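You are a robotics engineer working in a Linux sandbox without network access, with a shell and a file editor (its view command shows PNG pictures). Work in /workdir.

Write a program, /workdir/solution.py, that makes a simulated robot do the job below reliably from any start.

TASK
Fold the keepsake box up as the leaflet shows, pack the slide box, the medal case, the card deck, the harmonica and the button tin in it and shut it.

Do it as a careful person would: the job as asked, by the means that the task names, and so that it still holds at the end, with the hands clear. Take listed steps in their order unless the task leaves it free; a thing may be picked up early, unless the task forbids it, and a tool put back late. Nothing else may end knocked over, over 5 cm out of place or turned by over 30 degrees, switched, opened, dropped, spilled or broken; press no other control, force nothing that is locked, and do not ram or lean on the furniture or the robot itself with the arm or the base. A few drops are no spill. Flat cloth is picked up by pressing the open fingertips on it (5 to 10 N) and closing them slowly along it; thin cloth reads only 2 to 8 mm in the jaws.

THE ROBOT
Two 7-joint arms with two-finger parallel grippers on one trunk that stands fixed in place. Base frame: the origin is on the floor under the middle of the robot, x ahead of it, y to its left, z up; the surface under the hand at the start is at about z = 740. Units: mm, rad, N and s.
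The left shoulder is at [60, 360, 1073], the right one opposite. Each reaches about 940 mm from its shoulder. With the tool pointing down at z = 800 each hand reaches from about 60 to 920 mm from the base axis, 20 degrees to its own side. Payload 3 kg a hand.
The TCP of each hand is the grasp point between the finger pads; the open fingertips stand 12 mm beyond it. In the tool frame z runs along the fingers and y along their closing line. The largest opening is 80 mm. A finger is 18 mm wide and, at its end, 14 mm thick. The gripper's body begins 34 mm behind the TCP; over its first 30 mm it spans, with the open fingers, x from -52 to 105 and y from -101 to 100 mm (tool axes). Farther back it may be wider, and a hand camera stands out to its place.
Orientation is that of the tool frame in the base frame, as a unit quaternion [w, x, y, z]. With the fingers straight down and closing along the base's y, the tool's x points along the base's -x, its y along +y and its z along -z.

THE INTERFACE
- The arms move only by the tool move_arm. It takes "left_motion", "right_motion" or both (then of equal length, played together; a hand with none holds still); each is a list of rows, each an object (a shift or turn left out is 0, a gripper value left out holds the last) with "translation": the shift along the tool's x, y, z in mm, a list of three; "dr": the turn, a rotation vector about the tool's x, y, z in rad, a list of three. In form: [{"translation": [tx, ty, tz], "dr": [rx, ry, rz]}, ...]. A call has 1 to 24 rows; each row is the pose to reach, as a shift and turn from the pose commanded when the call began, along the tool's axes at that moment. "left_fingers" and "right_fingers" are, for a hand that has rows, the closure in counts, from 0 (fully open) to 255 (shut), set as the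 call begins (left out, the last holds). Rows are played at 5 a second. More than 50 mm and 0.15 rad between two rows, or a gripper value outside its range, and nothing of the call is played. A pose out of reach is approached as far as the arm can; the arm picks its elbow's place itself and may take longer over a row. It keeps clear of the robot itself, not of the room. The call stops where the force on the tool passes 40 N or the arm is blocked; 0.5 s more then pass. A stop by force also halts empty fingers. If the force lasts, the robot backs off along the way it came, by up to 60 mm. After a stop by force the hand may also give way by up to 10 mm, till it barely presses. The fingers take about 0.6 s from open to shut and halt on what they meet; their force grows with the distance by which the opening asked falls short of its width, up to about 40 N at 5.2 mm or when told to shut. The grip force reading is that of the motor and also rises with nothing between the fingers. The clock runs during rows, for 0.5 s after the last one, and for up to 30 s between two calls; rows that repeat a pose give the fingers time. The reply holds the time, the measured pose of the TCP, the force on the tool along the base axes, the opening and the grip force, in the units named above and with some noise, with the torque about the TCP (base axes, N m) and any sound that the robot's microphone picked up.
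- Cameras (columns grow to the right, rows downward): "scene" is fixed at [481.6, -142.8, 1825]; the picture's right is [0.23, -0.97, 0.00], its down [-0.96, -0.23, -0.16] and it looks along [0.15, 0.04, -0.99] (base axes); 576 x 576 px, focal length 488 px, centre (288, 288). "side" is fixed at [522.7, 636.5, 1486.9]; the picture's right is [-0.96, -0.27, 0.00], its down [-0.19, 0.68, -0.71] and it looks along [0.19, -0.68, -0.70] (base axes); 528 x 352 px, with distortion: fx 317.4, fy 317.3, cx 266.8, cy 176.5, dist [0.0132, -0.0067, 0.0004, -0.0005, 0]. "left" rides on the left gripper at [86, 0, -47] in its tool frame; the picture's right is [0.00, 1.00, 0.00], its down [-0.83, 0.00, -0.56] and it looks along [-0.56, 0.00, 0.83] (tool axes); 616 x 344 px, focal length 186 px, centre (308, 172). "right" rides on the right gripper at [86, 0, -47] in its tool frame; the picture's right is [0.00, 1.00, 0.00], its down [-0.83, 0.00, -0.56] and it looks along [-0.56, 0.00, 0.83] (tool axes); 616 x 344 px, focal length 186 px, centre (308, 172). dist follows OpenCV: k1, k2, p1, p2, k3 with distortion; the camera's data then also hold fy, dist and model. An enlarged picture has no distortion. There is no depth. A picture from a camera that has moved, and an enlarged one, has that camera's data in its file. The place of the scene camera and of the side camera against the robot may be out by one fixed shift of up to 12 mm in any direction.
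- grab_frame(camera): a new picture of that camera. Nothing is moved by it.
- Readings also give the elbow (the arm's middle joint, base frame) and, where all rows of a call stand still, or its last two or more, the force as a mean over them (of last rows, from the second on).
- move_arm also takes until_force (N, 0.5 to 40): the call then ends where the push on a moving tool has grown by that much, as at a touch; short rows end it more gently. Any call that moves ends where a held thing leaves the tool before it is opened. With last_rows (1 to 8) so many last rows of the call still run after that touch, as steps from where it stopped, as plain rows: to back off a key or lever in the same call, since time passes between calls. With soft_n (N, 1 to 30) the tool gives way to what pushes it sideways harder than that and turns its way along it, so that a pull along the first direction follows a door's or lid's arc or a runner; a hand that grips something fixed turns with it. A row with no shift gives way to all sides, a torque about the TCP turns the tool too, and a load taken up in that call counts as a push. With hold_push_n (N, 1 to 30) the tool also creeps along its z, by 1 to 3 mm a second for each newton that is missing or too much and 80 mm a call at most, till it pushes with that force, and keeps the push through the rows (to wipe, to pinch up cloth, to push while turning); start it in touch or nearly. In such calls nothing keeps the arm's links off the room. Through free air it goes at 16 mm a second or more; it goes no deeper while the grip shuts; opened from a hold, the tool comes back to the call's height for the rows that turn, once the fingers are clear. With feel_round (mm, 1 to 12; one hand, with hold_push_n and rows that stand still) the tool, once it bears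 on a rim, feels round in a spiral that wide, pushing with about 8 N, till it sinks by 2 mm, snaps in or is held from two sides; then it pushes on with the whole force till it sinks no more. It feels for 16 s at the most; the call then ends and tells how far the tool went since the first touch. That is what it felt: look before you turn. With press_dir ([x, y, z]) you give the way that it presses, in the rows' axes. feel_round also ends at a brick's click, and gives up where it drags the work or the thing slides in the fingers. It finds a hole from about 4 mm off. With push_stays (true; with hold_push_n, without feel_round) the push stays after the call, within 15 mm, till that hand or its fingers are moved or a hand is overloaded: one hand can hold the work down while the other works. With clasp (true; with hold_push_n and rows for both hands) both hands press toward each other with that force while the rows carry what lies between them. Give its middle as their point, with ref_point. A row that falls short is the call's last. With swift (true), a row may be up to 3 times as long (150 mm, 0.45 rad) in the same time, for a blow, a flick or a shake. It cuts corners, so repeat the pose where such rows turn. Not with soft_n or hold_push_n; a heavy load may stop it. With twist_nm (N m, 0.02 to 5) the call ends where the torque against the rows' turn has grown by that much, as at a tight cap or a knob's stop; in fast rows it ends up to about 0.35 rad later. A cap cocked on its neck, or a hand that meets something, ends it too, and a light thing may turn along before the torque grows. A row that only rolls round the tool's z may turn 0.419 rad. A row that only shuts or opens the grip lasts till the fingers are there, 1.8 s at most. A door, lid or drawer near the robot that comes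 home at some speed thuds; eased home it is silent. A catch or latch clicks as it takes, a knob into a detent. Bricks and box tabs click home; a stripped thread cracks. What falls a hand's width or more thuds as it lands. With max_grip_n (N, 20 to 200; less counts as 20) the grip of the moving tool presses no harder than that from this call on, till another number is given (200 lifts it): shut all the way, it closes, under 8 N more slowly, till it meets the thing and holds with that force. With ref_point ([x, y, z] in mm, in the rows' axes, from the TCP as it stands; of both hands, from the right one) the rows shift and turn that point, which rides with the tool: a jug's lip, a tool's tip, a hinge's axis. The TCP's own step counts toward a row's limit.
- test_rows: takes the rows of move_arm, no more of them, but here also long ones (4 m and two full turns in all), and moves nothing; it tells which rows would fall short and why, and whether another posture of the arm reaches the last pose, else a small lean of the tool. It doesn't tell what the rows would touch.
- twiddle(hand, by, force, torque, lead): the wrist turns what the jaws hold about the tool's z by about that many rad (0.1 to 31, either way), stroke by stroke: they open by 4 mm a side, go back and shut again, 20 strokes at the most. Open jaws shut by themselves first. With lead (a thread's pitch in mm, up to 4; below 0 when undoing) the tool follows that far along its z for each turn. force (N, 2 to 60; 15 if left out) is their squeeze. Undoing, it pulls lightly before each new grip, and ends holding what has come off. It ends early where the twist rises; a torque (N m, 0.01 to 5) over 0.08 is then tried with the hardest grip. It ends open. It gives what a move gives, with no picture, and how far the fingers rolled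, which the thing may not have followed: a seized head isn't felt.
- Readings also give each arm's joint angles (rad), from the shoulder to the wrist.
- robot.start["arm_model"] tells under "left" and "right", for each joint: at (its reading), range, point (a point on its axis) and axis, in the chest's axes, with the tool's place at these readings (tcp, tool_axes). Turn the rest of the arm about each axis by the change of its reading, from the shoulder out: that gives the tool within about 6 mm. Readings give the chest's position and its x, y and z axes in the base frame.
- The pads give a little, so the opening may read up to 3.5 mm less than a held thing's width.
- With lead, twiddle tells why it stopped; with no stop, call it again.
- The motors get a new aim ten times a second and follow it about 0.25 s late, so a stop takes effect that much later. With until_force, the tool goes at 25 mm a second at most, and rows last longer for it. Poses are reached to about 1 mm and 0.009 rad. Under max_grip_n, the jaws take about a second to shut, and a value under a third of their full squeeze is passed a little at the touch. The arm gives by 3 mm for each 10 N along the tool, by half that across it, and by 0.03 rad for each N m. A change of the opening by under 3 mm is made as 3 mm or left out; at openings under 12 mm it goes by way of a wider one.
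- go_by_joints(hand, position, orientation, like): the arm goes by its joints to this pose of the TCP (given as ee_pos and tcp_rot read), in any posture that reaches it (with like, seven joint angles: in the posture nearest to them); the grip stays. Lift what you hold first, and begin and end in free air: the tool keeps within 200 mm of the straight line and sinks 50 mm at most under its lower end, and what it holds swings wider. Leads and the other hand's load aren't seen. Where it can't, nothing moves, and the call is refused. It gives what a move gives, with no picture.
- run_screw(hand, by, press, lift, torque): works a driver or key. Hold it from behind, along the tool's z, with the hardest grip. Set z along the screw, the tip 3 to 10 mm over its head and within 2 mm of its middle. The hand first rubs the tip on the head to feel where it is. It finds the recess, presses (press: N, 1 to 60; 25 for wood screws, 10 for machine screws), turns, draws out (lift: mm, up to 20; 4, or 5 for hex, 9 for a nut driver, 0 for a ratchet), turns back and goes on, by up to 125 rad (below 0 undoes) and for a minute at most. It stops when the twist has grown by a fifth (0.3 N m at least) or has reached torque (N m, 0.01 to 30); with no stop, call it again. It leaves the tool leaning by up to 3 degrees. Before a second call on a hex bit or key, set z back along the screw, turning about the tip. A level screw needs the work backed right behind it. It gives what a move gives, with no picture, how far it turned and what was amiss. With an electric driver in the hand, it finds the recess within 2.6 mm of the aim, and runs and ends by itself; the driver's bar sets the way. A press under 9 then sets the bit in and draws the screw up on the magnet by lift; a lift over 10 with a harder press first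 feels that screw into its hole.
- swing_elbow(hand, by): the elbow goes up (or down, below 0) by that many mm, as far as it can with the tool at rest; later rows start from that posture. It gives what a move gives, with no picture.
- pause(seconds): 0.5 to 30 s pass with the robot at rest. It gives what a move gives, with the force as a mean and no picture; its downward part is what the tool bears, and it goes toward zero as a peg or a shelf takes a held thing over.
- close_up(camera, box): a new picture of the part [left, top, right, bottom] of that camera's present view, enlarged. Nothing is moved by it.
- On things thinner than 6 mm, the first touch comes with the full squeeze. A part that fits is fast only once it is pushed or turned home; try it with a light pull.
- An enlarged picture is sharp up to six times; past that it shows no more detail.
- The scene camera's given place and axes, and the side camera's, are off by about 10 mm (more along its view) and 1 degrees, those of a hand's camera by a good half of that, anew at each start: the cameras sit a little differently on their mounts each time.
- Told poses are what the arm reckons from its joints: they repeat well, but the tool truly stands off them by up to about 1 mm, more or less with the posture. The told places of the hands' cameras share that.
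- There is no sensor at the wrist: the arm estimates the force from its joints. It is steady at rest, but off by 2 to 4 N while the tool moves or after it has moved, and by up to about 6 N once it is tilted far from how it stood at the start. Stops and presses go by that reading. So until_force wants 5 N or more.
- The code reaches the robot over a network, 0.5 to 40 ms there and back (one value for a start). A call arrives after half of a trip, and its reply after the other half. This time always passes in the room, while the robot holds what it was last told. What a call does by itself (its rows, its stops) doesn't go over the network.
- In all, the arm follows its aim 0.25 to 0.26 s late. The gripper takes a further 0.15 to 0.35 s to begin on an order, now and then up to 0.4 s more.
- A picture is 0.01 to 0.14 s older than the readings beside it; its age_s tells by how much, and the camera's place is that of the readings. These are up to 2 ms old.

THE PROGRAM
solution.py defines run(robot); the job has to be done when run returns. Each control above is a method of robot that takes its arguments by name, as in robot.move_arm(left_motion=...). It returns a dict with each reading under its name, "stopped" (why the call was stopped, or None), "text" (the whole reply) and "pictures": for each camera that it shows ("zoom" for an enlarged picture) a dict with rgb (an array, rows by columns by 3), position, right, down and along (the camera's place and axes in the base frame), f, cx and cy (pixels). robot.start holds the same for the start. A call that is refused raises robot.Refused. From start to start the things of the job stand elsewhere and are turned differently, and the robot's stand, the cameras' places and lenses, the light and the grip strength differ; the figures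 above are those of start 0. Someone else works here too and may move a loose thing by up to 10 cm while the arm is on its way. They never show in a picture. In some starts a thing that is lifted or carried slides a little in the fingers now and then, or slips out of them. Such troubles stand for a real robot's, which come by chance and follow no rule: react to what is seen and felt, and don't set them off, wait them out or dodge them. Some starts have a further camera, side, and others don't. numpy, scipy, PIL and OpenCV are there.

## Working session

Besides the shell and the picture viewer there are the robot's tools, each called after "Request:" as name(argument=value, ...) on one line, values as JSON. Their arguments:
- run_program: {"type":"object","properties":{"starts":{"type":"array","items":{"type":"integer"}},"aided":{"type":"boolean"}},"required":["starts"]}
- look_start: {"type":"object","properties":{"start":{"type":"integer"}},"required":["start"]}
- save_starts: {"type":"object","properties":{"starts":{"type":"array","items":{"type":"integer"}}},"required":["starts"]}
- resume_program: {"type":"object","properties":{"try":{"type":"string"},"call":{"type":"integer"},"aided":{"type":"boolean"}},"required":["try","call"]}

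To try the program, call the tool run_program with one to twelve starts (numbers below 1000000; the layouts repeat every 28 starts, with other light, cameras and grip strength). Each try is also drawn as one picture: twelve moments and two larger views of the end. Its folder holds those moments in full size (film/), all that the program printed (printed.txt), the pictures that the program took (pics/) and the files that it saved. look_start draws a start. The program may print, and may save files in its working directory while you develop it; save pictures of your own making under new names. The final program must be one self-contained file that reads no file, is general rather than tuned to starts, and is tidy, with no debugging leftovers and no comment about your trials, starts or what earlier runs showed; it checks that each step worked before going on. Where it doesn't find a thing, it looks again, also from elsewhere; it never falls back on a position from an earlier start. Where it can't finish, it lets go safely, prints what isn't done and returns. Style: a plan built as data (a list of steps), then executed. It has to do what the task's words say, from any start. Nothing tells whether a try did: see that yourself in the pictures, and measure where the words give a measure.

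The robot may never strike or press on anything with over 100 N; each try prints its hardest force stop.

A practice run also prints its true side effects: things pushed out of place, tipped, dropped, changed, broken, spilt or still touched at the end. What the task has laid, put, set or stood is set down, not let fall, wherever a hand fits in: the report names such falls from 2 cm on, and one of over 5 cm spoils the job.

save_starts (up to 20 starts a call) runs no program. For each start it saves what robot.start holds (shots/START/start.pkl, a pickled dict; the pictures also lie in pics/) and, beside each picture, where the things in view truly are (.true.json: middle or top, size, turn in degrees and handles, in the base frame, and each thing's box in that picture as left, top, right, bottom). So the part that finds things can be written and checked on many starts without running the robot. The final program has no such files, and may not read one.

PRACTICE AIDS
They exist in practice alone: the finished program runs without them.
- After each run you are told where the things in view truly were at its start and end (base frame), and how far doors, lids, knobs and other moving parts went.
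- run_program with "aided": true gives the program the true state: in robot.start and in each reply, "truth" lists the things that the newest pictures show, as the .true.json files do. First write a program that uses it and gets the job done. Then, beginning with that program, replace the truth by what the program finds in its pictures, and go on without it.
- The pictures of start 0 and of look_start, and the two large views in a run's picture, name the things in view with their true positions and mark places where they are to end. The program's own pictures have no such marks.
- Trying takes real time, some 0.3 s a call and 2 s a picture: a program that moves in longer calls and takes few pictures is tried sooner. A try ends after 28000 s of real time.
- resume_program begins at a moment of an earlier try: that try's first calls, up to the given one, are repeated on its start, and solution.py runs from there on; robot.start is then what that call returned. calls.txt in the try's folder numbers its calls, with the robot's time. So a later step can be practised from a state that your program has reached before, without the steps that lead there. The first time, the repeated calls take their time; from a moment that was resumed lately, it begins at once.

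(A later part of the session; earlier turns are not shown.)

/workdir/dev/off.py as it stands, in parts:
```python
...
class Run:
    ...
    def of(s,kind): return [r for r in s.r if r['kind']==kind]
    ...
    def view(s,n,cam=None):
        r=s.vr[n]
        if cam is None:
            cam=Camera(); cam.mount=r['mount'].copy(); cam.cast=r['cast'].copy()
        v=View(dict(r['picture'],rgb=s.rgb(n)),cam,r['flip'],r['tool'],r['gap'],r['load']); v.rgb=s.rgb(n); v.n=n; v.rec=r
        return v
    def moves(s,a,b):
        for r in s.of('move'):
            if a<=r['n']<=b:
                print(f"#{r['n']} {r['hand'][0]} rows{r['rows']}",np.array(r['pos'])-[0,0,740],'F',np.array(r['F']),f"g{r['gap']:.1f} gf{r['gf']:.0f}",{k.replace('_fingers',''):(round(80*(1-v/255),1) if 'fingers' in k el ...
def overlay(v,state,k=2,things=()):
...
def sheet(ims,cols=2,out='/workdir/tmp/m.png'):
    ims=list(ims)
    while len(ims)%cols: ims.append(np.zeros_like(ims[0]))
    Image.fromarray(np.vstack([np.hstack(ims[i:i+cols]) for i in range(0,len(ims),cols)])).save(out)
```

```bash
cd /workdir && for s in 12; do echo "=== $s"; awk '/STEP 22/{p=1} p' runs/088_start$s/log.txt | cut -c1-260 | head -60; done; echo === 0; awk '/STEP 18/{p=1} p' runs/088_start0/log.txt | cut -c1-200 | head -70
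```

```text
=== 12
#1108 1450s STEP 22 draw the box along (real 2403)
#1113 1457s   measure ok [0.96] 0.0s at 590 -28 -0.5 err -0.8 1.9 0.5 | FW=89/89 WT=92/90 IW=90/89 FL=55/nan NS=91/90 nfe=85/90 nbe=87/81 NW=93/nan FS=91/90 ffe=85/90 fbe=85/86 FWg=96/nan
#1122 1470s   measure ok [0.9] 0.0s at 620 -205 0.3 err -0.6 0.8 0.3 | FW=91/89 WT=92/90 IW=90/89 FL=55/nan NS=91/90 nfe=87/90 nbe=87/81 NW=93/nan FS=90/90 ffe=86/90 fbe=84/86 FWg=96/nan
#1122 1470s STEP 23 raise the back wall and the lid (real 2434)
#1125 1475s   measure ok [0.96] 0.0s at 622 -205 0.3 err 0.9 1.0 0.3 | FW=91/nan WT=92/nan IW=90/nan FL=55/57 NS=91/90 nfe=87/nan nbe=87/81 NW=94/94 FS=91/90 ffe=86/nan fbe=84/86 FWg=97/96
#1137 1507s   measure ok [0.57, 0.93] 0.2s at 621 -224 0.6 err -1.4 0.8 0.6 | FW=91/nan WT=92/90 IW=90/nan BW=85/71 LID=6/22 FL=47/47 NS=90/89 nfe=86/nan nbe=87/88 NW=94/94 FS=91/nan ffe=86/nan fbe=84/88 FWg=97/96
#1140 1509s   measure ok [0.9] 0.1s at 621 -226 0.4 err -1.3 -1.2 0.4 | FW=92/nan WT=92/90 IW=90/nan BW=85/71 LID=4/22 FL=47/47 NS=90/89 nfe=88/nan nbe=86/88 NW=93/94 FS=91/nan ffe=87/nan fbe=84/88 FWg=97/96
#1140 1509s STEP 24 bring the lid down and tuck its flap in (real 2530)
#1145 1521s   STOP move_arm stopped in row 10 (left hand): the force on the tool passed its limit at 46 N (the readings are | T 630 -273 -3 WT=90 BW=76 LID=57 FL=53 nbe=98 NW=94 FS=90 fbe=93 FWg=93
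#1145 1521s  > let_go
#1149 1530s  < let_go T 514 -366 0 FW=89 WT=90 IW=89 BW=29 NS=91 nfe=90 nbe=86 NW=94 ffe=90
#1152 1534s   measure FAILED [0.01, 0.03, 0.02, 0.27, 0.31, 0.11, 0.09] 0.7s at 621 -226 0.4 err 106.7 139.8 0.4 | FW=92/nan WT=92/nan IW=90/nan BW=85/29 LID=4/23 FL=47/46 NS=90/91 nfe=88/nan nbe=86/86 NW=93/94 FS=91/90 ffe=87/nan fbe=84/86 FWg=97/92
#1152 1534s  > look_again right 0
#1155 1536s   measure FAILED [0.06, 0.11, 0.14, 0.15, 0.13] 0.5s at 621 -226 0.4 err 106.7 139.8 0.4 | FW=92/nan WT=92/nan IW=90/nan BW=85/29 LID=4/23 FL=47/46 NS=90/91 nfe=88/nan nbe=86/86 NW=93/94 FS=91/90 ffe=87/nan fbe=84/86 FWg=97/92
#1155 1536s  < look_again T 514 -366 0 BW=29 LID=23 FL=46 NS=91 nbe=86 NW=94 FS=90 fbe=86 FWg=92
#1158 1540s   measure FAILED [0.02, 0.03, 0.28, 0.32, 0.12, 0.1] 0.6s at 621 -226 0.4 err 106.7 139.8 0.4 | FW=92/nan WT=92/nan IW=90/nan BW=85/29 LID=4/23 FL=47/46 NS=90/91 nfe=88/nan nbe=86/86 NW=93/94 FS=91/90 ffe=87/nan fbe=84/86 FWg=97/92
#1158 1540s  > look_again right 1
#1161 1543s   measure FAILED [0.09, 0.04, 0.19, 0.17, 0.2, 0.21] 0.7s at 621 -226 0.4 err 106.7 139.8 0.4 | FW=92/nan WT=92/nan IW=90/nan BW=85/29 LID=4/23 FL=47/46 NS=90/91 nfe=88/nan nbe=86/86 NW=93/94 FS=91/90 ffe=87/nan fbe=84/86 FWg=97/92
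#1161 1543s  < look_again T 514 -366 0 BW=29 LID=23 FL=46 NS=91 nbe=86 NW=94 FS=90 fbe=86 FWg=92
#1164 1548s   measure FAILED [0.01, 0.03, 0.03, 0.3, 0.27, 0.27, 0.3] 0.7s at 621 -226 0.4 err 106.7 139.8 0.4 | FW=92/nan WT=92/nan IW=90/nan BW=85/29 LID=4/23 FL=47/46 NS=90/91 nfe=88/nan nbe=86/86 NW=93/94 FS=91/90 ffe=87/nan fbe=84/86 FWg=97/92
#1164 1548s  > look_again right 2
#1167 1551s   measure FAILED [0.1, 0.06, 0.13, 0.21, 0.2, 0.21] 0.7s at 621 -226 0.4 err 106.7 139.8 0.4 | FW=92/nan WT=92/nan IW=90/nan BW=85/29 LID=4/23 FL=47/46 NS=90/91 nfe=88/nan nbe=86/86 NW=93/94 FS=91/90 ffe=87/nan fbe=84/86 FWg=97/92
#1167 1551s  < look_again T 514 -366 0 BW=29 LID=23 FL=46 NS=91 nbe=86 NW=94 FS=90 fbe=86 FWg=92
#1170 1555s   measure FAILED [0.02, 0.03, 0.03, 0.11, 0.08, 0.13, 0.09] 0.7s at 621 -226 0.4 err 106.7 139.8 0.4 | FW=92/nan WT=92/nan IW=90/nan BW=85/29 LID=4/23 FL=47/46 NS=90/91 nfe=88/nan nbe=86/86 NW=93/94 FS=91/90 ffe=87/nan fbe=84/86 FWg=97/92
#1170 1555s  > look_again right 3
#1173 1558s   measure FAILED [0.04, 0.07, 0.35, 0.05, 0.09, 0.07] 0.7s at 621 -226 0.4 err 106.7 139.8 0.4 | FW=92/nan WT=92/nan IW=90/nan BW=85/29 LID=4/23 FL=47/46 NS=90/91 nfe=88/nan nbe=86/86 NW=93/94 FS=91/90 ffe=87/nan fbe=84/86 FWg=97/92
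#1173 1558s  < look_again T 514 -366 0 BW=29 LID=23 FL=46 NS=91 nbe=86 NW=94 FS=90 fbe=86 FWg=92
#1176 1563s   measure FAILED [0.16, 0.12, 0.16, 0.12, 0.14, 0.12] 0.6s at 513 -236 0.1 err -0.7 129.8 0.1 | FW=92/nan WT=92/nan IW=90/nan BW=85/29 LID=4/23 FL=47/46 NS=90/91 nfe=88/90 nbe=86/86 NW=93/94 FS=91/nan ffe=87/nan fbe=84/86 FWg=97/92
#1176 1563s  > look_again right 4
#1179 1566s   measure FAILED [0.3, 0.17, 0.29, 0.18, 0.3, 0.19] 0.6s at 513 -236 0.1 err -0.7 129.8 0.1 | FW=92/nan WT=92/90 IW=90/nan BW=85/29 LID=4/23 FL=47/46 NS=90/91 nfe=88/nan nbe=86/86 NW=93/94 FS=91/nan ffe=87/nan fbe=84/86 FWg=97/92
#1179 1566s  < look_again T 514 -366 0 WT=90 BW=29 LID=23 FL=46 NS=91 nbe=86 NW=94 fbe=86 FWg=92
#1179 1566s GAVE UP the blank is lost from sight
#1179 1566s  > let_go
#1181 1570s  < let_go T 514 -366 0 FW=89 WT=90 IW=89 BW=29 NS=91 nfe=90 nbe=86 NW=94 ffe=90
=== 0
#1117 1389s STEP 18 pack the harmonica (real 2345)
#1122 1396s   sight harmonica ok [ 729.3 -498.9   48. ] err [ 0.3 -1.9  0. ] [1.0]
#1122 1396s  > take right harmonica
#1125 1402s  < take True T 605 -26 -1 FW=89 WT=90 IW=89 FL=66 nfe=90 nbe=86 NW=94 ffe=90
#1128 1406s   STOP move_arm stopped in row 6 (right hand): the held thing left the tool; the commanded pose is now the meas | T 605 -26 -1 FW=89 WT=90 IW=89 FL=66 NS=92 nfe=90 NW=94 FS=90 ffe=90
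#1134 1411s   measure ok [0.94] 0.1s at 605 -29 -1.4 err -0.0 -3.1 -0.4 | FW=88/89 WT=91/90 IW=90/89 FL=63/nan NS=91/92 nfe=84/90 nbe=87/86 NW=95/nan FS=91/90 ffe=84/nan fbe=85/87 FWg=98/nan
#1134 1411s  > seek harmonica
#1138 1416s   sight harmonica ok [ 688.9 -351.4   45. ] err [-1.1 -0.4  0. ] [1.03]
#1138 1416s  < seek T 605 -26 -1 FW=89 WT=90 IW=89 FL=66 nfe=90 nbe=86 NW=94 ffe=90
#1141 1419s   sight harmonica ok [ 687.6 -354.8   45. ] err [-2.4 -3.8  0. ] [0.98]
#1141 1419s  > take right harmonica
#1144 1424s  < take True T 605 -26 -1 FW=89 WT=90 IW=89 FL=66 nfe=90 NW=94 FS=90 ffe=90
#1146 1426s   STOP move_arm stopped in row 2 (right hand): the held thing left the tool; the commanded pose is now the meas | T 605 -26 -1 FW=89 WT=90 IW=89 FL=66 nfe=90 NW=94 FS=90 ffe=90
#1153 1432s   measure ok [0.92] 0.1s at 605 -29 -1.3 err 0.1 -3.1 -0.3 | FW=88/89 WT=91/90 IW=90/89 FL=63/nan NS=91/92 nfe=84/90 nbe=87/86 NW=95/nan FS=90/90 ffe=84/nan fbe=85/87 FWg=98/nan
#1153 1432s  > seek harmonica
#1157 1437s   sight harmonica ok [ 685.1 -343.3   54. ] err [ 3.1 -1.3 -2. ] [0.42]
#1157 1437s  < seek T 605 -26 -1 FW=89 WT=90 IW=89 FL=66 nfe=90 NW=94 FS=90 ffe=90
#1160 1440s   sight harmonica ok [ 685.7 -341.3   57. ] err [3.7 0.7 1. ] [0.45]
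#1160 1440s  > take right harmonica
#1165 1448s  < take False T 605 -26 -1 FW=89 WT=90 IW=89 FL=66 nfe=90 NW=94 FS=90 ffe=90
#1169 1451s   sight harmonica ok [ 688.6 -337.2   60. ] err [4.6 5.8 3. ] [0.46]
#1169 1451s  > take right harmonica
#1174 1459s  < take False T 605 -26 -1 FW=89 WT=90 IW=89 FL=66 nfe=90 NW=94 FS=90 ffe=90
#1178 1462s   sight harmonica ok [ 689.4 -338.2   57. ] err [ 3.4  5.8 -3. ] [0.46]
#1178 1462s  > take right harmonica
#1183 1470s  < take False T 605 -26 -1 FW=89 WT=90 IW=89 FL=66 nfe=90 NW=94 FS=90 ffe=90
#1187 1473s   sight harmonica ok [ 689.9 -339.8   60. ] err [3.9 3.2 3. ] [0.46]
#1187 1473s  > take right harmonica
#1192 1482s  < take False T 605 -26 -1 FW=89 WT=90 IW=89 FL=66 nfe=90 NW=94 FS=90 ffe=90
#1192 1482s GAVE UP the harmonica is not in the box
#1192 1482s  > let_go
#1196 1489s  < let_go T 605 -26 -1 FW=89 WT=90 IW=89 FL=66 nfe=90 nbe=86 NW=94 FWg=98
```

```bash
cd /workdir && cat dev/off.py && ls runs/088_start0 runs/088_start0/film && ls runs/088_start0/pics | tail -12
```

```text
"""offline helpers: from off import *"""
import sys,glob,pickle,json,os
import numpy as np,cv2
from PIL import Image
np.set_printoptions(precision=1,suppress=True,linewidth=200)
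exec(''.join(open(f).read() for f in sorted(glob.glob('/workdir/src/[a-z]_*.py'))))
class Run:
    def __init__(s,name):
        s.d=glob.glob(f'/workdir/runs/{name}')[0] if glob.glob(f'/workdir/runs/{name}') else glob.glob(f'/workdir/runs/{name}*')[0]
        s.r=[]
        with open(s.d+'/rec.pkl','rb') as f:
            while True:
                try: s.r.append(pickle.load(f))
                except EOFError: break
        s.vr={r['n']:r for r in s.r if r['kind']=='view'}
        files=sorted((f for f in glob.glob(s.d+'/pics/*.json') if f.endswith(('left.json','right.json'))),key=lambda f:int(os.path.basename(f).split('_')[0]))
        files=[(f,json.load(open(f))) for f in files]
        s.file={}
        for n,r in s.vr.items():
            for i,(f,j) in enumerate(files):
                if np.abs(np.array(j['position'])-r['picture']['position']).max()<0.12 and np.abs(np.array(j['along'])-r['picture']['along']).max()<2e-3:
                    s.file[n]=f[:-5]+'.png'; files=files[i+1:]; break
    def of(s,kind): return [r for r in s.r if r['kind']==kind]
    def rgb(s,n): return np.array(Image.open(s.file[n]).convert('RGB'))
    def view(s,n,cam=None):
        r=s.vr[n]
        if cam is None:
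            cam=Camera(); cam.mount=r['mount'].copy(); cam.cast=r['cast'].copy()
        v=View(dict(r['picture'],rgb=s.rgb(n)),cam,r['flip'],r['tool'],r['gap'],r['load']); v.rgb=s.rgb(n); v.n=n; v.rec=r
        return v
    def moves(s,a,b):
        for r in s.of('move'):
            if a<=r['n']<=b:
                print(f"#{r['n']} {r['hand'][0]} rows{r['rows']}",np.array(r['pos'])-[0,0,740],'F',np.array(r['F']),f"g{r['gap']:.1f} gf{r['gf']:.0f}",{k.replace('_fingers',''):(round(80*(1-v/255),1) if 'fingers' in k else v) for k,v in r['opts'].items() if k!='press_dir'},r['truth'],'STOP' if r['stopped'] else '')
def overlay(v,state,k=2,things=()):
    im=cv2.resize(v.rgb,None,fx=k,fy=k,interpolation=cv2.INTER_CUBIC)
    if state is not None:
        px,seen=v.project(faces(state)[1])
        for part in RIM_PARTS:
            if seen[part].all(): cv2.polylines(im,[np.int32(((px[part]+.5)*k-.5)*16)],True,(0,0,255),1,cv2.LINE_AA,4)
        e=v.outline(state,5)
        if e:
            m=e.misfit(unfold(state)); p,_=v.project(place(unfold(state),e.points,e.panels))
            for q,nn,mm,f in zip(p,e.normals,m,e.found):
                cv2.circle(im,tuple(np.int32((q+nn*mm+.5)*k)),2,(0,255,0) if f and abs(mm)<1.2 else (255,0,0) if f else (255,0,255),-1)
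    for name,pose,floor in things:
        cv2.polylines(im,[np.int32(cv2.convexHull(np.float32(v.project(body(name,pose,floor))[0]))*k+k/2)],True,(255,0,255),1)
    cv2.putText(im,str(v.n),(5,20),0,.7,(255,255,0),2)
    return im
def sheet(ims,cols=2,out='/workdir/tmp/m.png'):
    ims=list(ims)
    while len(ims)%cols: ims.append(np.zeros_like(ims[0]))
    Image.fromarray(np.vstack([np.hstack(ims[i:i+cols]) for i in range(0,len(ims),cols)])).save(out)
runs/088_start0:
calls.txt
film
film.png
log.txt
pics
printed.txt
rec.pkl
solution.py

runs/088_start0/film:
00_0s.png
01_47s.png
02_98s.png
03_158s.png
04_245s.png
05_376s.png
06_517s.png
07_671s.png
08_829s.png
09_1020s.png
10_1259s.png
11_1489s.png
934_left.json
934_left.png
937_left.json
937_left.png
940_left.json
940_left.png
972_left.json
972_left.png
975_left.json
975_left.png
997_left.json
997_left.png
```

View /workdir/runs/088_start9/film.png

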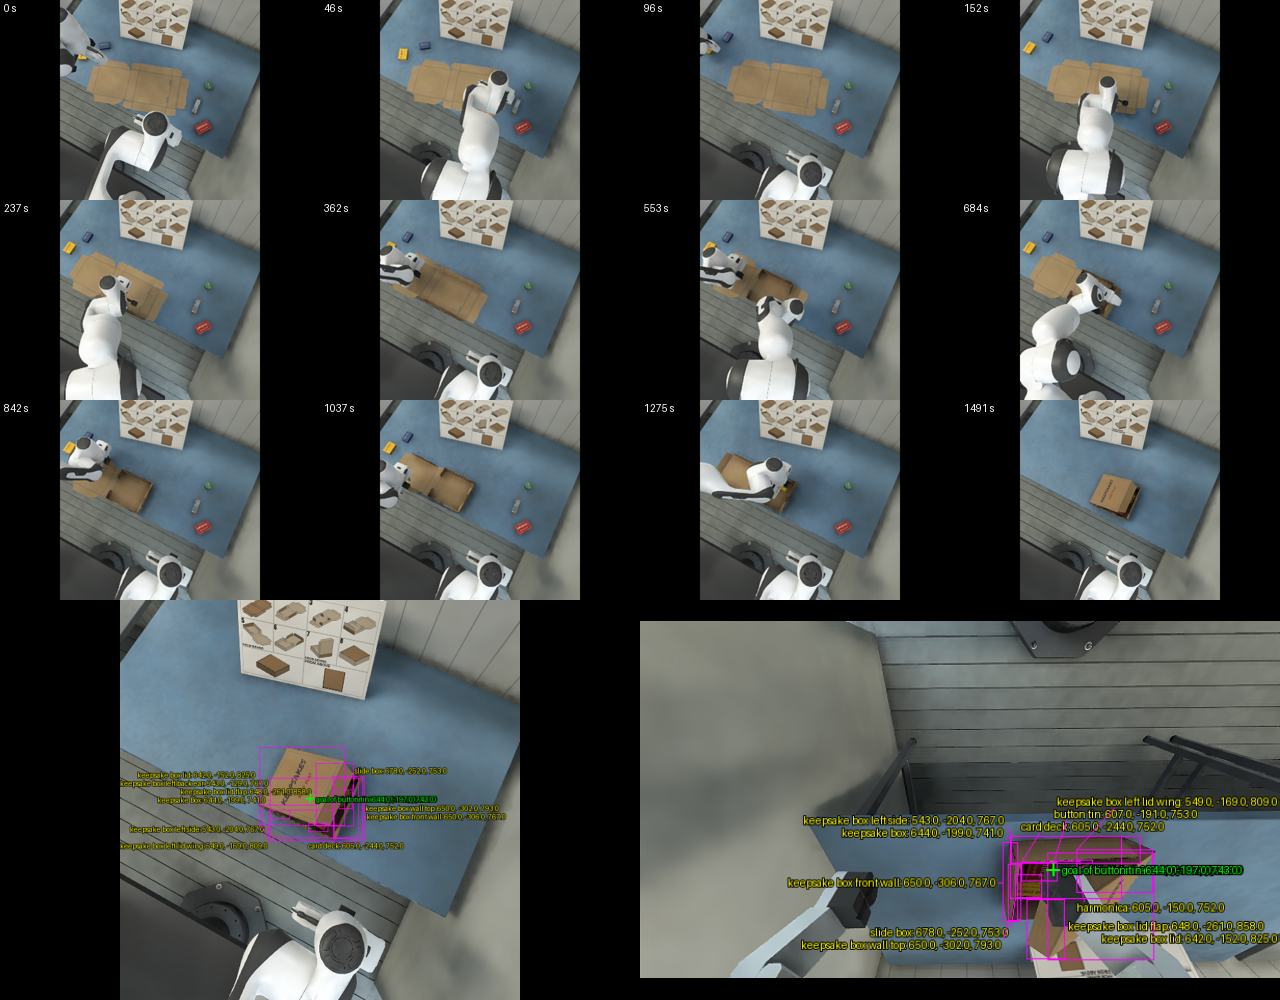

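```bash
cd /workdir/dev && cat > lidlog.py <<'E'
from off import *
for name in sys.argv[1:]:
    R=Run(name)
    st={r['number']:r['n'] for r in R.of('step')}
    print('=====',name)
    R.moves(st[23]+3,st[24]+12)
E
python3 lidlog.py 088_start9 088_start7 088_start12 088_start5 | sed -e 's/FW=[0-9]* //; s/WT=[0-9]* //; s/IW=[0-9]* //; s/nfe=[0-9]* //; s/ffe=[0-9]* //' | cut -c1-210
```

```text
===== 088_start9
#1088 r rows8 [591.1 165.9  29.3] F [ 0.6 -0.4 -0.3] g50.2 gf0 {} T 620 -205 0 FL=56 NS=90 nbe=84 NW=93 FS=90 fbe=86 FWg=96 
#1089 r rows6 [590.9 165.7  29.5] F [ 0.8 -0.3 -0.3] g2.9 gf21 {'max_grip_n': 20, 'right': 0.0} T 620 -206 0 FL=67 NS=90 nbe=84 NW=93 FS=90 fbe=86 FWg=96 
#1090 r rows24 [590.6  39.  238.7] F [ 1.5  1.8 -3.8] g2.9 gf21 {} T 620 -205 0 tilt1 BW=44 LID=13 FL=48 NS=90 nbe=86 NW=93 FS=90 fbe=87 FWg=96 
#1091 r rows21 [ 590.1 -147.9  274.7] F [ 0.6  3.2 -5.1] g2.9 gf21 {} T 620 -213 0 BW=86 LID=10 FL=44 NS=90 nbe=89 NW=93 fbe=89 FWg=96 
#1092 l rows14 [560.4  30.6 129.6] F [ 2.3 -0.3 -5.1] g0.0 gf32 {'left': 0.0} T 620 -216 0 BW=87 LID=8 FL=44 NS=90 nbe=89 NW=93 fbe=89 FWg=96 
#1093 l rows11 [561.2 -86.8 112.2] F [ 1.7  0.6 -5.1] g0.0 gf32 {} T 619 -217 0 BW=87 LID=7 FL=45 NS=90 nbe=89 NW=93 FS=90 fbe=89 FWg=96 
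#1095 r rows4 [ 590.3 -148.   274.9] F [-0.4  1.6 -3.5] g60.3 gf0 {'max_grip_n': 200, 'right': 59.9} T 619 -219 0 BW=82 LID=6 FL=49 NS=90 nbe=89 NW=93 FS=90 fbe=89 FWg=96 
#1096 r rows2 [ 590.2 -190.1  309.9] F [ 0.6  2.7 -1.1] g80.0 gf0 {'right': 80.0} T 619 -219 0 BW=83 LID=5 FL=49 NS=90 nbe=89 NW=93 FS=90 fbe=89 FWg=96 
#1097 r rows7 [ 580.  -295.7  273.5] F [ 0.7  2.  -1.2] g80.0 gf0 {} T 619 -219 0 BW=83 LID=5 FL=49 NS=90 nbe=89 NW=93 FS=90 fbe=89 FWg=96 
#1100 r rows1 [ 579.9 -312.   271.1] F [ 1.2  1.1 -0.9] g80.0 gf0 {} T 619 -219 0 BW=83 LID=5 FL=49 NS=90 nbe=89 NW=93 fbe=89 FWg=96 
#1103 r rows2 [ 579.6 -312.   324.9] F [ 1.1  1.9 -1.8] g80.0 gf0 {} T 619 -219 0 BW=83 LID=5 FL=49 NS=90 nbe=89 NW=93 FS=90 fbe=89 FWg=96 
#1104 r rows7 [ 655.2 -144.7  270.7] F [-2.4  0.  25.3] g79.5 gf0 {} T 622 -221 1 BW=75 LID=13 FL=98 NS=90 nbe=89 NW=93 FS=90 fbe=89 FWg=96 
#1105 r rows11 [ 656.4 -236.4  233.9] F [-0.2  6.6 14.2] g80.0 gf0 {} T 625 -229 5 BW=48 LID=71 FL=66 NS=90 nbe=110 NW=93 fbe=109 FWg=96 
#1106 l rows13 [657.5 -88.3  52.1] F [-1.9 16.4  9.9] g0.0 gf32 {} T 621 -241 -2 BW=44 LID=74 FL=66 NS=90 nbe=111 NW=96 FS=90 fbe=108 FWg=98 
#1107 r rows14 [ 654.9 -319.7  131.7] F [1.7 2.3 2.1] g80.0 gf0 {} T 621 -249 -2 BW=42 LID=115 FL=56 fbe=172 FWg=106 
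#1108 r rows4 [ 654.9 -292.7  126.1] F [-0.3 -0.2 -0.8] g67.0 gf0 {'right': 66.8} T 621 -249 -2 BW=42 LID=115 FL=56 fbe=172 FWg=105 
#1109 r rows3 [ 654.9 -293.8  121.8] F [-0.3  0.6 -0.1] g67.0 gf0 {'right': 65.3} T 621 -249 -2 BW=42 LID=115 FL=56 fbe=172 FWg=105 
#1110 r rows3 [ 654.7 -294.3  118.6] F [1.3 1.3 0. ] g62.1 gf1 {'right': 61.8} T 621 -249 -2 BW=43 LID=114 FL=56 fbe=172 FWg=104 
#1111 r rows3 [ 654.5 -292.2  115.9] F [ 2.1 -0.4 -0.8] g57.1 gf0 {'right': 56.8} T 621 -249 -2 BW=42 LID=114 FL=56 fbe=172 FWg=104 
#1112 r rows3 [ 655.  -290.8  114.3] F [ 2.2 -0.6  0.5] g51.3 gf0 {'right': 51.5} T 621 -249 -2 BW=42 LID=114 FL=64 fbe=172 FWg=104 
#1113 r rows3 [ 655.  -288.7  111.2] F [-0.9 -2.9  0.8] g44.4 gf1 {'right': 44.2} T 621 -249 -2 BW=42 LID=115 FL=79 FS=91 fbe=172 FWg=105 
#1114 r rows3 [ 655.2 -292.7   98.7] F [0.7 1.4 3.3] g44.4 gf1 {'right': 44.9} T 621 -249 -2 BW=43 LID=118 FL=82 FS=89 fbe=172 
===== 088_start7
#1303 r rows7 [591.4 165.6  29.2] F [-0.9  1.7  1. ] g50.1 gf0 {} T 619 -205 0 FL=56 NS=90 nbe=83 NW=98 FS=90 fbe=86 FWg=94 
#1304 r rows6 [591.4 165.7  29.4] F [-0.9  2.1  1.2] g3.0 gf22 {'max_grip_n': 20, 'right': 0.0} T 620 -206 0 FL=68 NS=90 nbe=83 NW=98 FS=90 fbe=86 FWg=94 
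#1305 r rows24 [590.4  37.4 237.7] F [-0.7  1.9 -1. ] g3.0 gf23 {} T 620 -205 0 BW=44 LID=13 FL=49 NS=89 nbe=86 NW=98 FS=90 fbe=87 FWg=94 
#1306 r rows21 [ 591.4 -149.3  273.8] F [ 1.9  0.9 -0.7] g3.0 gf22 {} T 622 -217 0 BW=87 LID=9 FL=44 NS=89 nbe=89 NW=98 fbe=89 FWg=94 
#1307 l rows14 [555.4  28.8 129.6] F [-0.8 -0.3  1.9] g0.0 gf34 {'left': 0.0} T 621 -219 0 BW=87 LID=8 FL=45 NS=89 nbe=89 NW=98 fbe=90 FWg=94 
#1308 l rows11 [555.3 -88.2 111.2] F [-1.7  2.3  2.1] g0.0 gf34 {} T 621 -220 0 BW=87 LID=7 FL=45 NS=89 nbe=89 NW=98 FS=90 fbe=90 FWg=94 
#1310 r rows4 [ 591.3 -149.2  273.7] F [ 1.6  0.3 -0.3] g60.3 gf0 {'max_grip_n': 200, 'right': 59.9} T 621 -221 0 BW=82 LID=6 FL=49 NS=89 nbe=89 NW=98 FS=90 fbe=89 FWg=94 
#1311 r rows2 [ 590.4 -191.1  308.9] F [ 0.8 -0.4  1. ] g80.1 gf0 {'right': 80.0} T 621 -221 0 BW=82 LID=5 FL=49 NS=89 nbe=89 NW=98 FS=90 fbe=89 FWg=94 
#1312 r rows7 [ 581.4 -296.2  271.9] F [0.1 1.2 0.7] g80.1 gf0 {} T 621 -221 0 BW=82 LID=5 FL=49 NS=89 nbe=89 NW=98 fbe=89 FWg=94 
#1315 r rows2 [ 581.2 -296.2  324.4] F [-0.7  0.7 -0.3] g80.1 gf0 {} T 621 -221 0 BW=82 LID=5 FL=49 NS=89 nbe=89 NW=98 FS=90 fbe=89 FWg=94 
#1316 r rows7 [ 657.9 -140.4  270.9] F [-4.6  1.6 33.3] g79.8 gf0 {} T 623 -223 1 BW=78 LID=8 FL=102 NS=89 nbe=89 NW=98 FS=90 fbe=89 FWg=94 
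#1317 r rows11 [ 659.4 -235.   232.3] F [ 3.3  4.2 13.6] g80.1 gf0 {} T 628 -228 6 BW=48 LID=72 FL=66 NS=89 nbe=117 NW=98 fbe=121 FWg=98 
#1318 l rows13 [653.  -91.9  43.9] F [-0.8  7.7  1. ] g0.0 gf34 {} T 618 -251 -3 BW=29 LID=88 FL=61 NS=89 nbe=116 NW=109 FS=92 fbe=118 FWg=108 
#1319 r rows14 [ 655.8 -317.3  130.1] F [-1.4  1.1  0.8] g80.1 gf0 {} T 619 -251 -3 BW=53 LID=105 FL=57 fbe=172 FWg=105 
#1320 r rows4 [ 656.1 -290.6  124.4] F [-1.   1.9  1.4] g66.9 gf0 {'right': 66.8} T 619 -251 -3 BW=56 LID=102 FL=57 FS=91 fbe=172 FWg=104 
#1321 r rows3 [ 656.  -291.7  120.8] F [-0.4  2.7  0.4] g66.9 gf0 {'right': 65.3} T 619 -251 -3 BW=57 LID=101 FL=57 FS=91 fbe=172 FWg=104 
#1322 r rows3 [ 656.2 -292.1  117.6] F [0.4 0.1 1.4] g62.1 gf0 {'right': 61.8} T 619 -251 -3 BW=57 LID=101 FL=64 FS=91 fbe=172 FWg=104 
#1323 r rows3 [ 655.8 -290.8  114.6] F [-0.4  0.7  1.5] g57.3 gf0 {'right': 56.8} T 619 -248 -2 BW=56 LID=104 FL=72 FS=91 fbe=172 FWg=105 
#1324 r rows3 [ 655.8 -288.8  113.2] F [ 0.2 -0.8  2.3] g51.6 gf1 {'right': 51.5} T 619 -244 -2 BW=55 LID=105 FL=74 fbe=172 FWg=105 
#1325 r rows3 [ 656.4 -287.1  110.2] F [ 0.9 -2.2  2.6] g45.0 gf2 {'right': 44.2} T 619 -243 -1 BW=55 LID=105 FL=91 fbe=172 FWg=105 
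#1326 r rows3 [ 656.  -291.4   97.6] F [ 1.9 -1.8  1.4] g44.7 gf1 {'right': 44.9} T 619 -242 -1 BW=57 LID=107 FL=92 fbe=172 FWg=107 
===== 088_start12
#1126 l rows7 [ 589.8 -168.2   30.2] F [-0.1 -1.3  2. ] g50.3 gf0 {} T 621 -206 0 FL=57 NS=90 nbe=81 NW=94 FS=90 fbe=86 FWg=96 
#1127 l rows6 [ 589.5 -167.1   31. ] F [1.2 0.2 4.7] g2.9 gf18 {'max_grip_n': 20, 'left': 0.0} T 621 -205 0 FL=70 NS=90 nbe=81 NW=94 FS=90 fbe=86 FWg=96 
#1128 l rows24 [590.1 -39.5 238.5] F [ 0.3 -1.9 -1.3] g2.9 gf18 {} T 621 -204 0 tilt2 BW=27 LID=31 FL=48 NS=89 nbe=83 NW=94 FS=90 fbe=86 FWg=96 
#1129 l rows21 [590.3 146.6 274. ] F [ 1.3 -2.7 -1.4] g2.9 gf19 {} T 621 -221 0 BW=71 LID=26 FL=43 NS=89 nbe=88 NW=94 fbe=88 FWg=96 
#1130 r rows14 [555.8 -29.5 129.1] F [ 2.1  1.7 -0.1] g0.0 gf23 {'right': 0.0} T 622 -225 0 BW=73 LID=23 FL=44 NS=89 nbe=88 NW=94 fbe=89 FWg=96 
#1131 r rows11 [555.5  88.2 111.5] F [ 2.8  1.9 -0.1] g0.0 gf24 {} T 622 -225 0 BW=73 LID=22 FL=44 NS=89 nbe=88 NW=94 FS=90 fbe=89 FWg=96 
#1133 l rows4 [591.  146.4 273.8] F [ 2.1 -2.1  0.4] g59.5 gf0 {'max_grip_n': 200, 'left': 59.9} T 622 -225 0 BW=71 LID=22 FL=47 NS=89 nbe=88 NW=94 FS=90 fbe=88 FWg=96 
#1134 l rows2 [590.6 188.9 308.9] F [ 1.5 -1.3  0.2] g79.6 gf0 {'left': 80.0} T 622 -225 0 BW=71 LID=22 FL=47 NS=89 nbe=88 NW=94 FS=90 fbe=88 FWg=96 
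#1135 l rows7 [581.5 294.  271.7] F [ 0.4 -1.3  0.7] g79.6 gf0 {} T 622 -225 0 BW=71 LID=22 FL=47 NS=89 nbe=88 NW=94 fbe=88 FWg=96 
#1138 l rows1 [581.5 314.5 272.2] F [-0.3 -1.2  0.9] g79.6 gf0 {} T 622 -225 0 BW=71 LID=22 FL=47 NS=89 nbe=88 NW=94 fbe=88 FWg=96 
#1141 l rows2 [581.5 314.3 324.7] F [ 0.1 -1.2  0.5] g79.6 gf0 {} T 622 -225 0 BW=71 LID=22 FL=47 NS=89 nbe=88 NW=94 FS=90 fbe=88 FWg=96 
#1142 l rows7 [656.  148.5 258.5] F [-0.5 -1.2  7.7] g79.3 gf0 {} T 629 -232 4 BW=49 LID=47 FL=55 NS=89 nbe=86 NW=94 FS=90 fbe=87 FWg=96 
#1143 l rows11 [656.3 243.2 225.7] F [-0.2 -2.4  1.2] g79.8 gf0 {} T 627 -237 3 BW=61 LID=62 FL=55 NS=89 nbe=88 NW=94 fbe=88 FWg=96 
#1144 r rows13 [649.4 103.9  44.7] F [ 2.6  0.3 -0.1] g0.0 gf23 {} T 630 -242 0 BW=68 LID=52 FL=55 NS=89 nbe=88 NW=94 FS=90 fbe=88 FWg=96 
#1145 l rows14 [657.4 298.4 182. ] F [-1.4 -0.5 -0.9] g79.7 gf0 {} T 630 -273 -3 BW=76 LID=57 FL=53 nbe=98 NW=94 FS=90 fbe=93 FWg=93 STOP
#1146 l rows4 [659.1 288.1 191.4] F [ 0.1 -1.7  0.9] g79.6 gf0 {'max_grip_n': 200, 'left': 80.0} T 630 -273 -3 BW=73 LID=56 FL=53 nbe=89 NW=94 FS=90 fbe=88 FWg=93 
#1147 l rows0 [350.1 409.5 230.2] F [-0.2 -1.2  1.3] g79.6 gf0 {'joints': 1} T 514 -366 0 BW=22 LID=21 FL=46 NS=91 NW=94 fbe=86 FWg=92 
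#1148 r rows3 [649.7 103.3 130.2] F [ 1.   1.3 -1.3] g0.0 gf23 {} T 514 -366 0 BW=29 LID=23 FL=46 NS=91 NW=94 fbe=86 FWg=92 
#1149 r rows0 [ 349.7 -409.6  230.1] F [0.6 1.7 0.3] g0.0 gf23 {'joints': 1} T 514 -366 0 BW=29 NS=91 nbe=86 NW=94 
#1150 l rows7 [410.  168.6 271.1] F [-0.9 -1.1 -0.1] g49.5 gf0 {'left': 49.9} T 514 -366 0 BW=29 LID=23 FL=46 NS=91 nbe=86 NW=94 FS=90 fbe=86 FWg=92 
===== 088_start5
#1183 r rows7 [591.5 162.5  31.4] F [1.7 2.2 0.5] g50.5 gf0 {} T 619 -204 0 FL=61 NS=92 nbe=84 NW=96 fbe=85 FWg=97 
#1184 r rows6 [591.3 161.7  31.2] F [ 1.6 -1.2  0.6] g2.7 gf26 {'max_grip_n': 20, 'right': 0.0} T 619 -206 0 FL=76 NS=92 nbe=84 NW=96 fbe=85 FWg=97 
#1185 r rows24 [591.2  34.9 237.7] F [ 1.2 -0.7 -0.5] g2.7 gf26 {} T 620 -205 0 BW=44 LID=14 FL=52 NS=90 nbe=87 NW=96 FS=90 fbe=87 FWg=97 
#1186 r rows21 [ 590.7 -150.4  273.4] F [-2.5 -0.4  5. ] g3.0 gf26 {} T 620 -209 0 BW=87 LID=10 FL=43 NS=90 nbe=89 NW=96 fbe=89 FWg=97 
#1187 l rows14 [555.6  26.9 128.2] F [-0.1  2.9 -0.4] g0.0 gf20 {'left': 0.0} T 620 -210 0 BW=88 LID=9 FL=44 NS=90 nbe=90 NW=96 fbe=90 FWg=97 
#1188 l rows11 [554.5 -90.5 110.4] F [ 0.6  2.8 -0.3] g0.0 gf20 {} T 620 -210 0 BW=88 LID=9 FL=44 NS=90 nbe=90 NW=96 FS=90 fbe=90 FWg=97 
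#1190 r rows4 [ 590.8 -150.3  273.5] F [-2.8 -2.6  4.3] g60.4 gf0 {'max_grip_n': 200, 'right': 59.9} T 620 -210 0 BW=88 LID=7 FL=49 NS=90 nbe=90 NW=96 FS=90 fbe=90 FWg=97 
#1191 r rows2 [ 590.8 -192.5  308.2] F [-0.4 -3.3  4.9] g80.2 gf0 {'right': 80.0} T 620 -210 0 BW=88 LID=6 FL=49 NS=90 nbe=90 NW=96 FS=90 fbe=90 FWg=97 
#1192 r rows7 [ 580.3 -297.6  271.2] F [0.2 0.4 1.7] g80.2 gf0 {} T 620 -210 0 BW=88 LID=6 FL=49 NS=90 nbe=90 NW=96 FS=90 fbe=90 FWg=97 
#1195 r rows2 [ 580.3 -297.3  324.9] F [ 0.1 -1.6  0.3] g80.2 gf0 {} T 620 -210 0 BW=88 LID=6 FL=49 NS=90 nbe=90 NW=96 FS=90 fbe=90 FWg=97 
#1196 r rows7 [ 654.8 -139.5  254.6] F [-1.9  0.1  0.4] g80.2 gf0 {} T 620 -210 0 BW=88 LID=6 FL=49 NS=90 nbe=90 NW=96 FS=90 fbe=90 FWg=97 
#1197 r rows11 [ 654.3 -232.4  224.8] F [-0.4  0.4 -0.3] g80.2 gf0 {} T 620 -210 0 BW=90 LID=30 FL=49 NS=90 nbe=90 NW=96 fbe=90 FWg=97 
#1198 l rows13 [648.4 -92.1  43.3] F [-0.8  3.6 -0.1] g0.0 gf21 {} T 620 -215 0 BW=90 LID=29 FL=49 NS=90 nbe=90 NW=96 FS=90 fbe=90 FWg=97 
#1199 r rows14 [ 654.1 -312.4  130.4] F [ 0.4 -0.3 -0.6] g80.2 gf0 {} T 620 -215 0 BW=90 LID=70 FL=49 nbe=90 fbe=90 
#1200 r rows4 [ 654.2 -285.9  125.3] F [-0.8  0.1 -2.2] g66.9 gf0 {'right': 66.8} T 620 -215 0 BW=90 LID=70 FL=50 nbe=90 fbe=90 FWg=97 
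#1201 r rows3 [ 654.6 -286.5  120.9] F [-0.6 -0.9  0.7] g66.9 gf0 {'right': 65.3} T 620 -215 0 BW=90 LID=70 FL=50 nbe=90 fbe=90 FWg=97 
#1202 r rows3 [ 654.  -286.8  117.9] F [ 0.7 -0.9  0.7] g61.9 gf1 {'right': 61.8} T 620 -215 0 BW=90 LID=71 FL=60 nbe=90 fbe=90 
#1203 r rows3 [ 654.5 -285.2  115.4] F [ 0.8 -4.6  1.5] g57.4 gf1 {'right': 56.8} T 620 -215 0 BW=89 LID=72 FL=76 nbe=90 fbe=90 
#1204 r rows3 [ 654.5 -284.3  113.4] F [ 0.6 -2.4  2.1] g52.1 gf2 {'right': 51.5} T 620 -215 0 BW=88 LID=74 FL=89 fbe=90 FWg=97 
#1205 r rows3 [ 654.4 -282.7  109.9] F [ 1.8 -7.4  3.2] g44.8 gf2 {'right': 44.2} T 620 -216 0 BW=86 LID=77 FL=105 fbe=89 FWg=97 
#1206 r rows3 [ 654.3 -286.7   97.4] F [-0.4 -6.3  2. ] g44.8 gf2 {'right': 44.9} T 620 -216 0 BW=86 LID=80 FL=105 fbe=89 FWg=96 
```

```bash
cd /workdir && for s in 5 11 13 10 28 36; do echo "== $s"; awk '/STEP 23/{p=1} p' runs/088_start$s/log.txt | grep -E "measure|STOP" | sed -E 's/FW=[^ ]* WT=[^ ]* IW=[^ ]* //; s/ NS=.*//' | cut -c1-170; done; cd dev; python3 - <<'E'
from off import *
R=Run('088_start0')
ims=[]
for r in R.of('sight'):
    if r['n'] in (1141,1157,1160,1169):
        v=R.view(r['views'][0]); ims.append(overlay(v,None,1,[('harmonica',r['place'],0)]))
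sheet(ims)
E
```

```text
== 5
#1182 1564s   measure ok [0.97] 0.0s at 620 -207 -0.2 err 1.0 -2.8 -0.2 | FL=61/61
#1194 1595s   measure ok [0.91] 0.1s at 620 -215 0.0 err -0.4 -5.3 0.0 | BW=86/88 LID=11/6 FL=47/49
#1213 1621s   measure ok [0.97, 0.85, 0.82] 0.1s at 620 -222 -0.7 err 0.1 -4.1 0.3 | BW=82/87 LID=89/85 FL=87/91
#1223 1638s   measure ok [0.93, 0.82] 0.1s at 620 -222 -0.8 err 0.3 -4.0 0.2 | BW=83/nan LID=96/93 FL=87/87
== 11
#1146 1474s   measure ok [0.98] 0.0s at 621 -207 0.4 err 1.8 -2.0 0.4 | FL=55/58
#1158 1505s   measure ok [0.94] 0.0s at 622 -219 0.5 err 0.5 -3.3 -0.5 | BW=86/85 LID=-1/6 FL=47/49
#1160 1508s   STOP move_arm stopped in row 7 (right hand): the force on the tool passed its limit at 40 N (the readings are | T 621 -216 1 BW=84 LID=7 FL=50
#1167 1520s   measure ok [0.99] 0.1s at 622 -221 0.8 err 1.5 -3.7 -0.2 | BW=25/30 LID=4/-1 FL=47/nan
#1179 1551s   measure ok [0.91] 0.1s at 621 -224 1.2 err 0.2 -5.8 0.2 | BW=86/90 LID=8/6 FL=47/47
#1198 1579s   measure ok [0.87, 0.87, 0.87, 0.88] 0.3s at 622 -230 0.7 err 0.5 -3.6 0.7 | BW=83/87 LID=90/86 FL=87/91
#1208 1598s   measure ok [0.9, 0.81] 0.1s at 622 -230 0.5 err 1.1 -4.0 -0.5 | BW=82/nan LID=98/93 FL=87/87
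== 13
#1144 1414s   measure ok [0.94] 0.0s at 620 -206 0.1 err 2.2 -1.1 0.1 | FL=53/55
#1156 1446s   measure ok [0.97] 0.1s at 620 -217 -0.0 err 0.9 -0.6 -0.0 | BW=85/85 LID=4/6 FL=47/47
#1175 1474s   measure ok [0.98] 0.1s at 620 -218 -0.2 err 2.0 1.2 -0.2 | BW=87/87 LID=85/85 FL=87/91
#1185 1491s   measure ok [0.99, 0.87] 0.1s at 620 -218 -0.3 err 2.0 0.9 -0.3 | BW=87/nan LID=98/93 FL=87/87
== 10
#1077 1461s   measure ok [0.94] 0.0s at 621 -206 0.3 err 1.9 -0.5 0.3 | FL=54/55
#1089 1493s   measure ok [0.98] 0.1s at 624 -211 0.7 err 1.7 -1.4 -0.3 | BW=85/87 LID=6/6 FL=47/46
#1108 1523s   measure ok [0.96, 0.9] 0.1s at 624 -212 0.6 err 1.3 0.5 0.6 | BW=87/87 LID=85/85 FL=87/91
#1118 1542s   measure ok [0.99, 0.87] 0.1s at 624 -211 0.5 err 1.1 0.6 0.5 | BW=87/nan LID=93/93 FL=87/87
== 28
#1122 1449s   measure ok [0.95] 0.0s at 620 -206 -0.0 err 0.5 -2.4 -0.0 | FL=65/66
#1134 1480s   measure ok [0.57, 0.92] 0.2s at 622 -220 0.2 err 0.3 -4.0 0.2 | BW=85/85 LID=1/6 FL=47/54
#1153 1508s   measure ok [0.9, 0.79, 0.7] 0.2s at 623 -224 -0.2 err 0.8 -3.1 -0.2 | BW=83/87 LID=88/85 FL=87/91
#1163 1524s   measure ok [0.9, 0.78] 0.1s at 623 -225 -0.2 err 0.8 -4.1 -0.2 | BW=83/nan LID=96/93 FL=87/87
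== 36
#1129 1564s   measure ok [0.94] 0.0s at 620 -206 0.5 err 1.0 -3.3 0.5 | FL=55/58
#1141 1594s   measure ok [0.94] 0.1s at 619 -221 0.4 err -0.0 -2.6 0.4 | BW=85/84 LID=5/6 FL=48/50
#1143 1597s   STOP move_arm stopped in row 7 (right hand): the force on the tool passed its limit at 40 N (the readings are | T 619 -218 1 BW=84 LID=7 FL=53
#1150 1608s   measure ok [0.98] 0.1s at 614 -224 2.8 err -0.0 -4.3 -0.2 | BW=26/30 LID=4/-0 FL=49/58
#1162 1637s   measure ok [0.93] 0.1s at 615 -236 3.4 err -0.3 -4.3 0.4 | BW=86/85 LID=6/7 FL=47/48
#1181 1666s   measure ok [0.98] 0.0s at 615 -240 2.7 err -0.0 -2.2 -0.3 | BW=86/87 LID=86/85 FL=87/91
#1191 1683s   measure ok [0.99, 0.85] 0.1s at 615 -240 2.6 err 0.0 -1.2 -0.4 | BW=87/nan LID=93/93 FL=87/87
```

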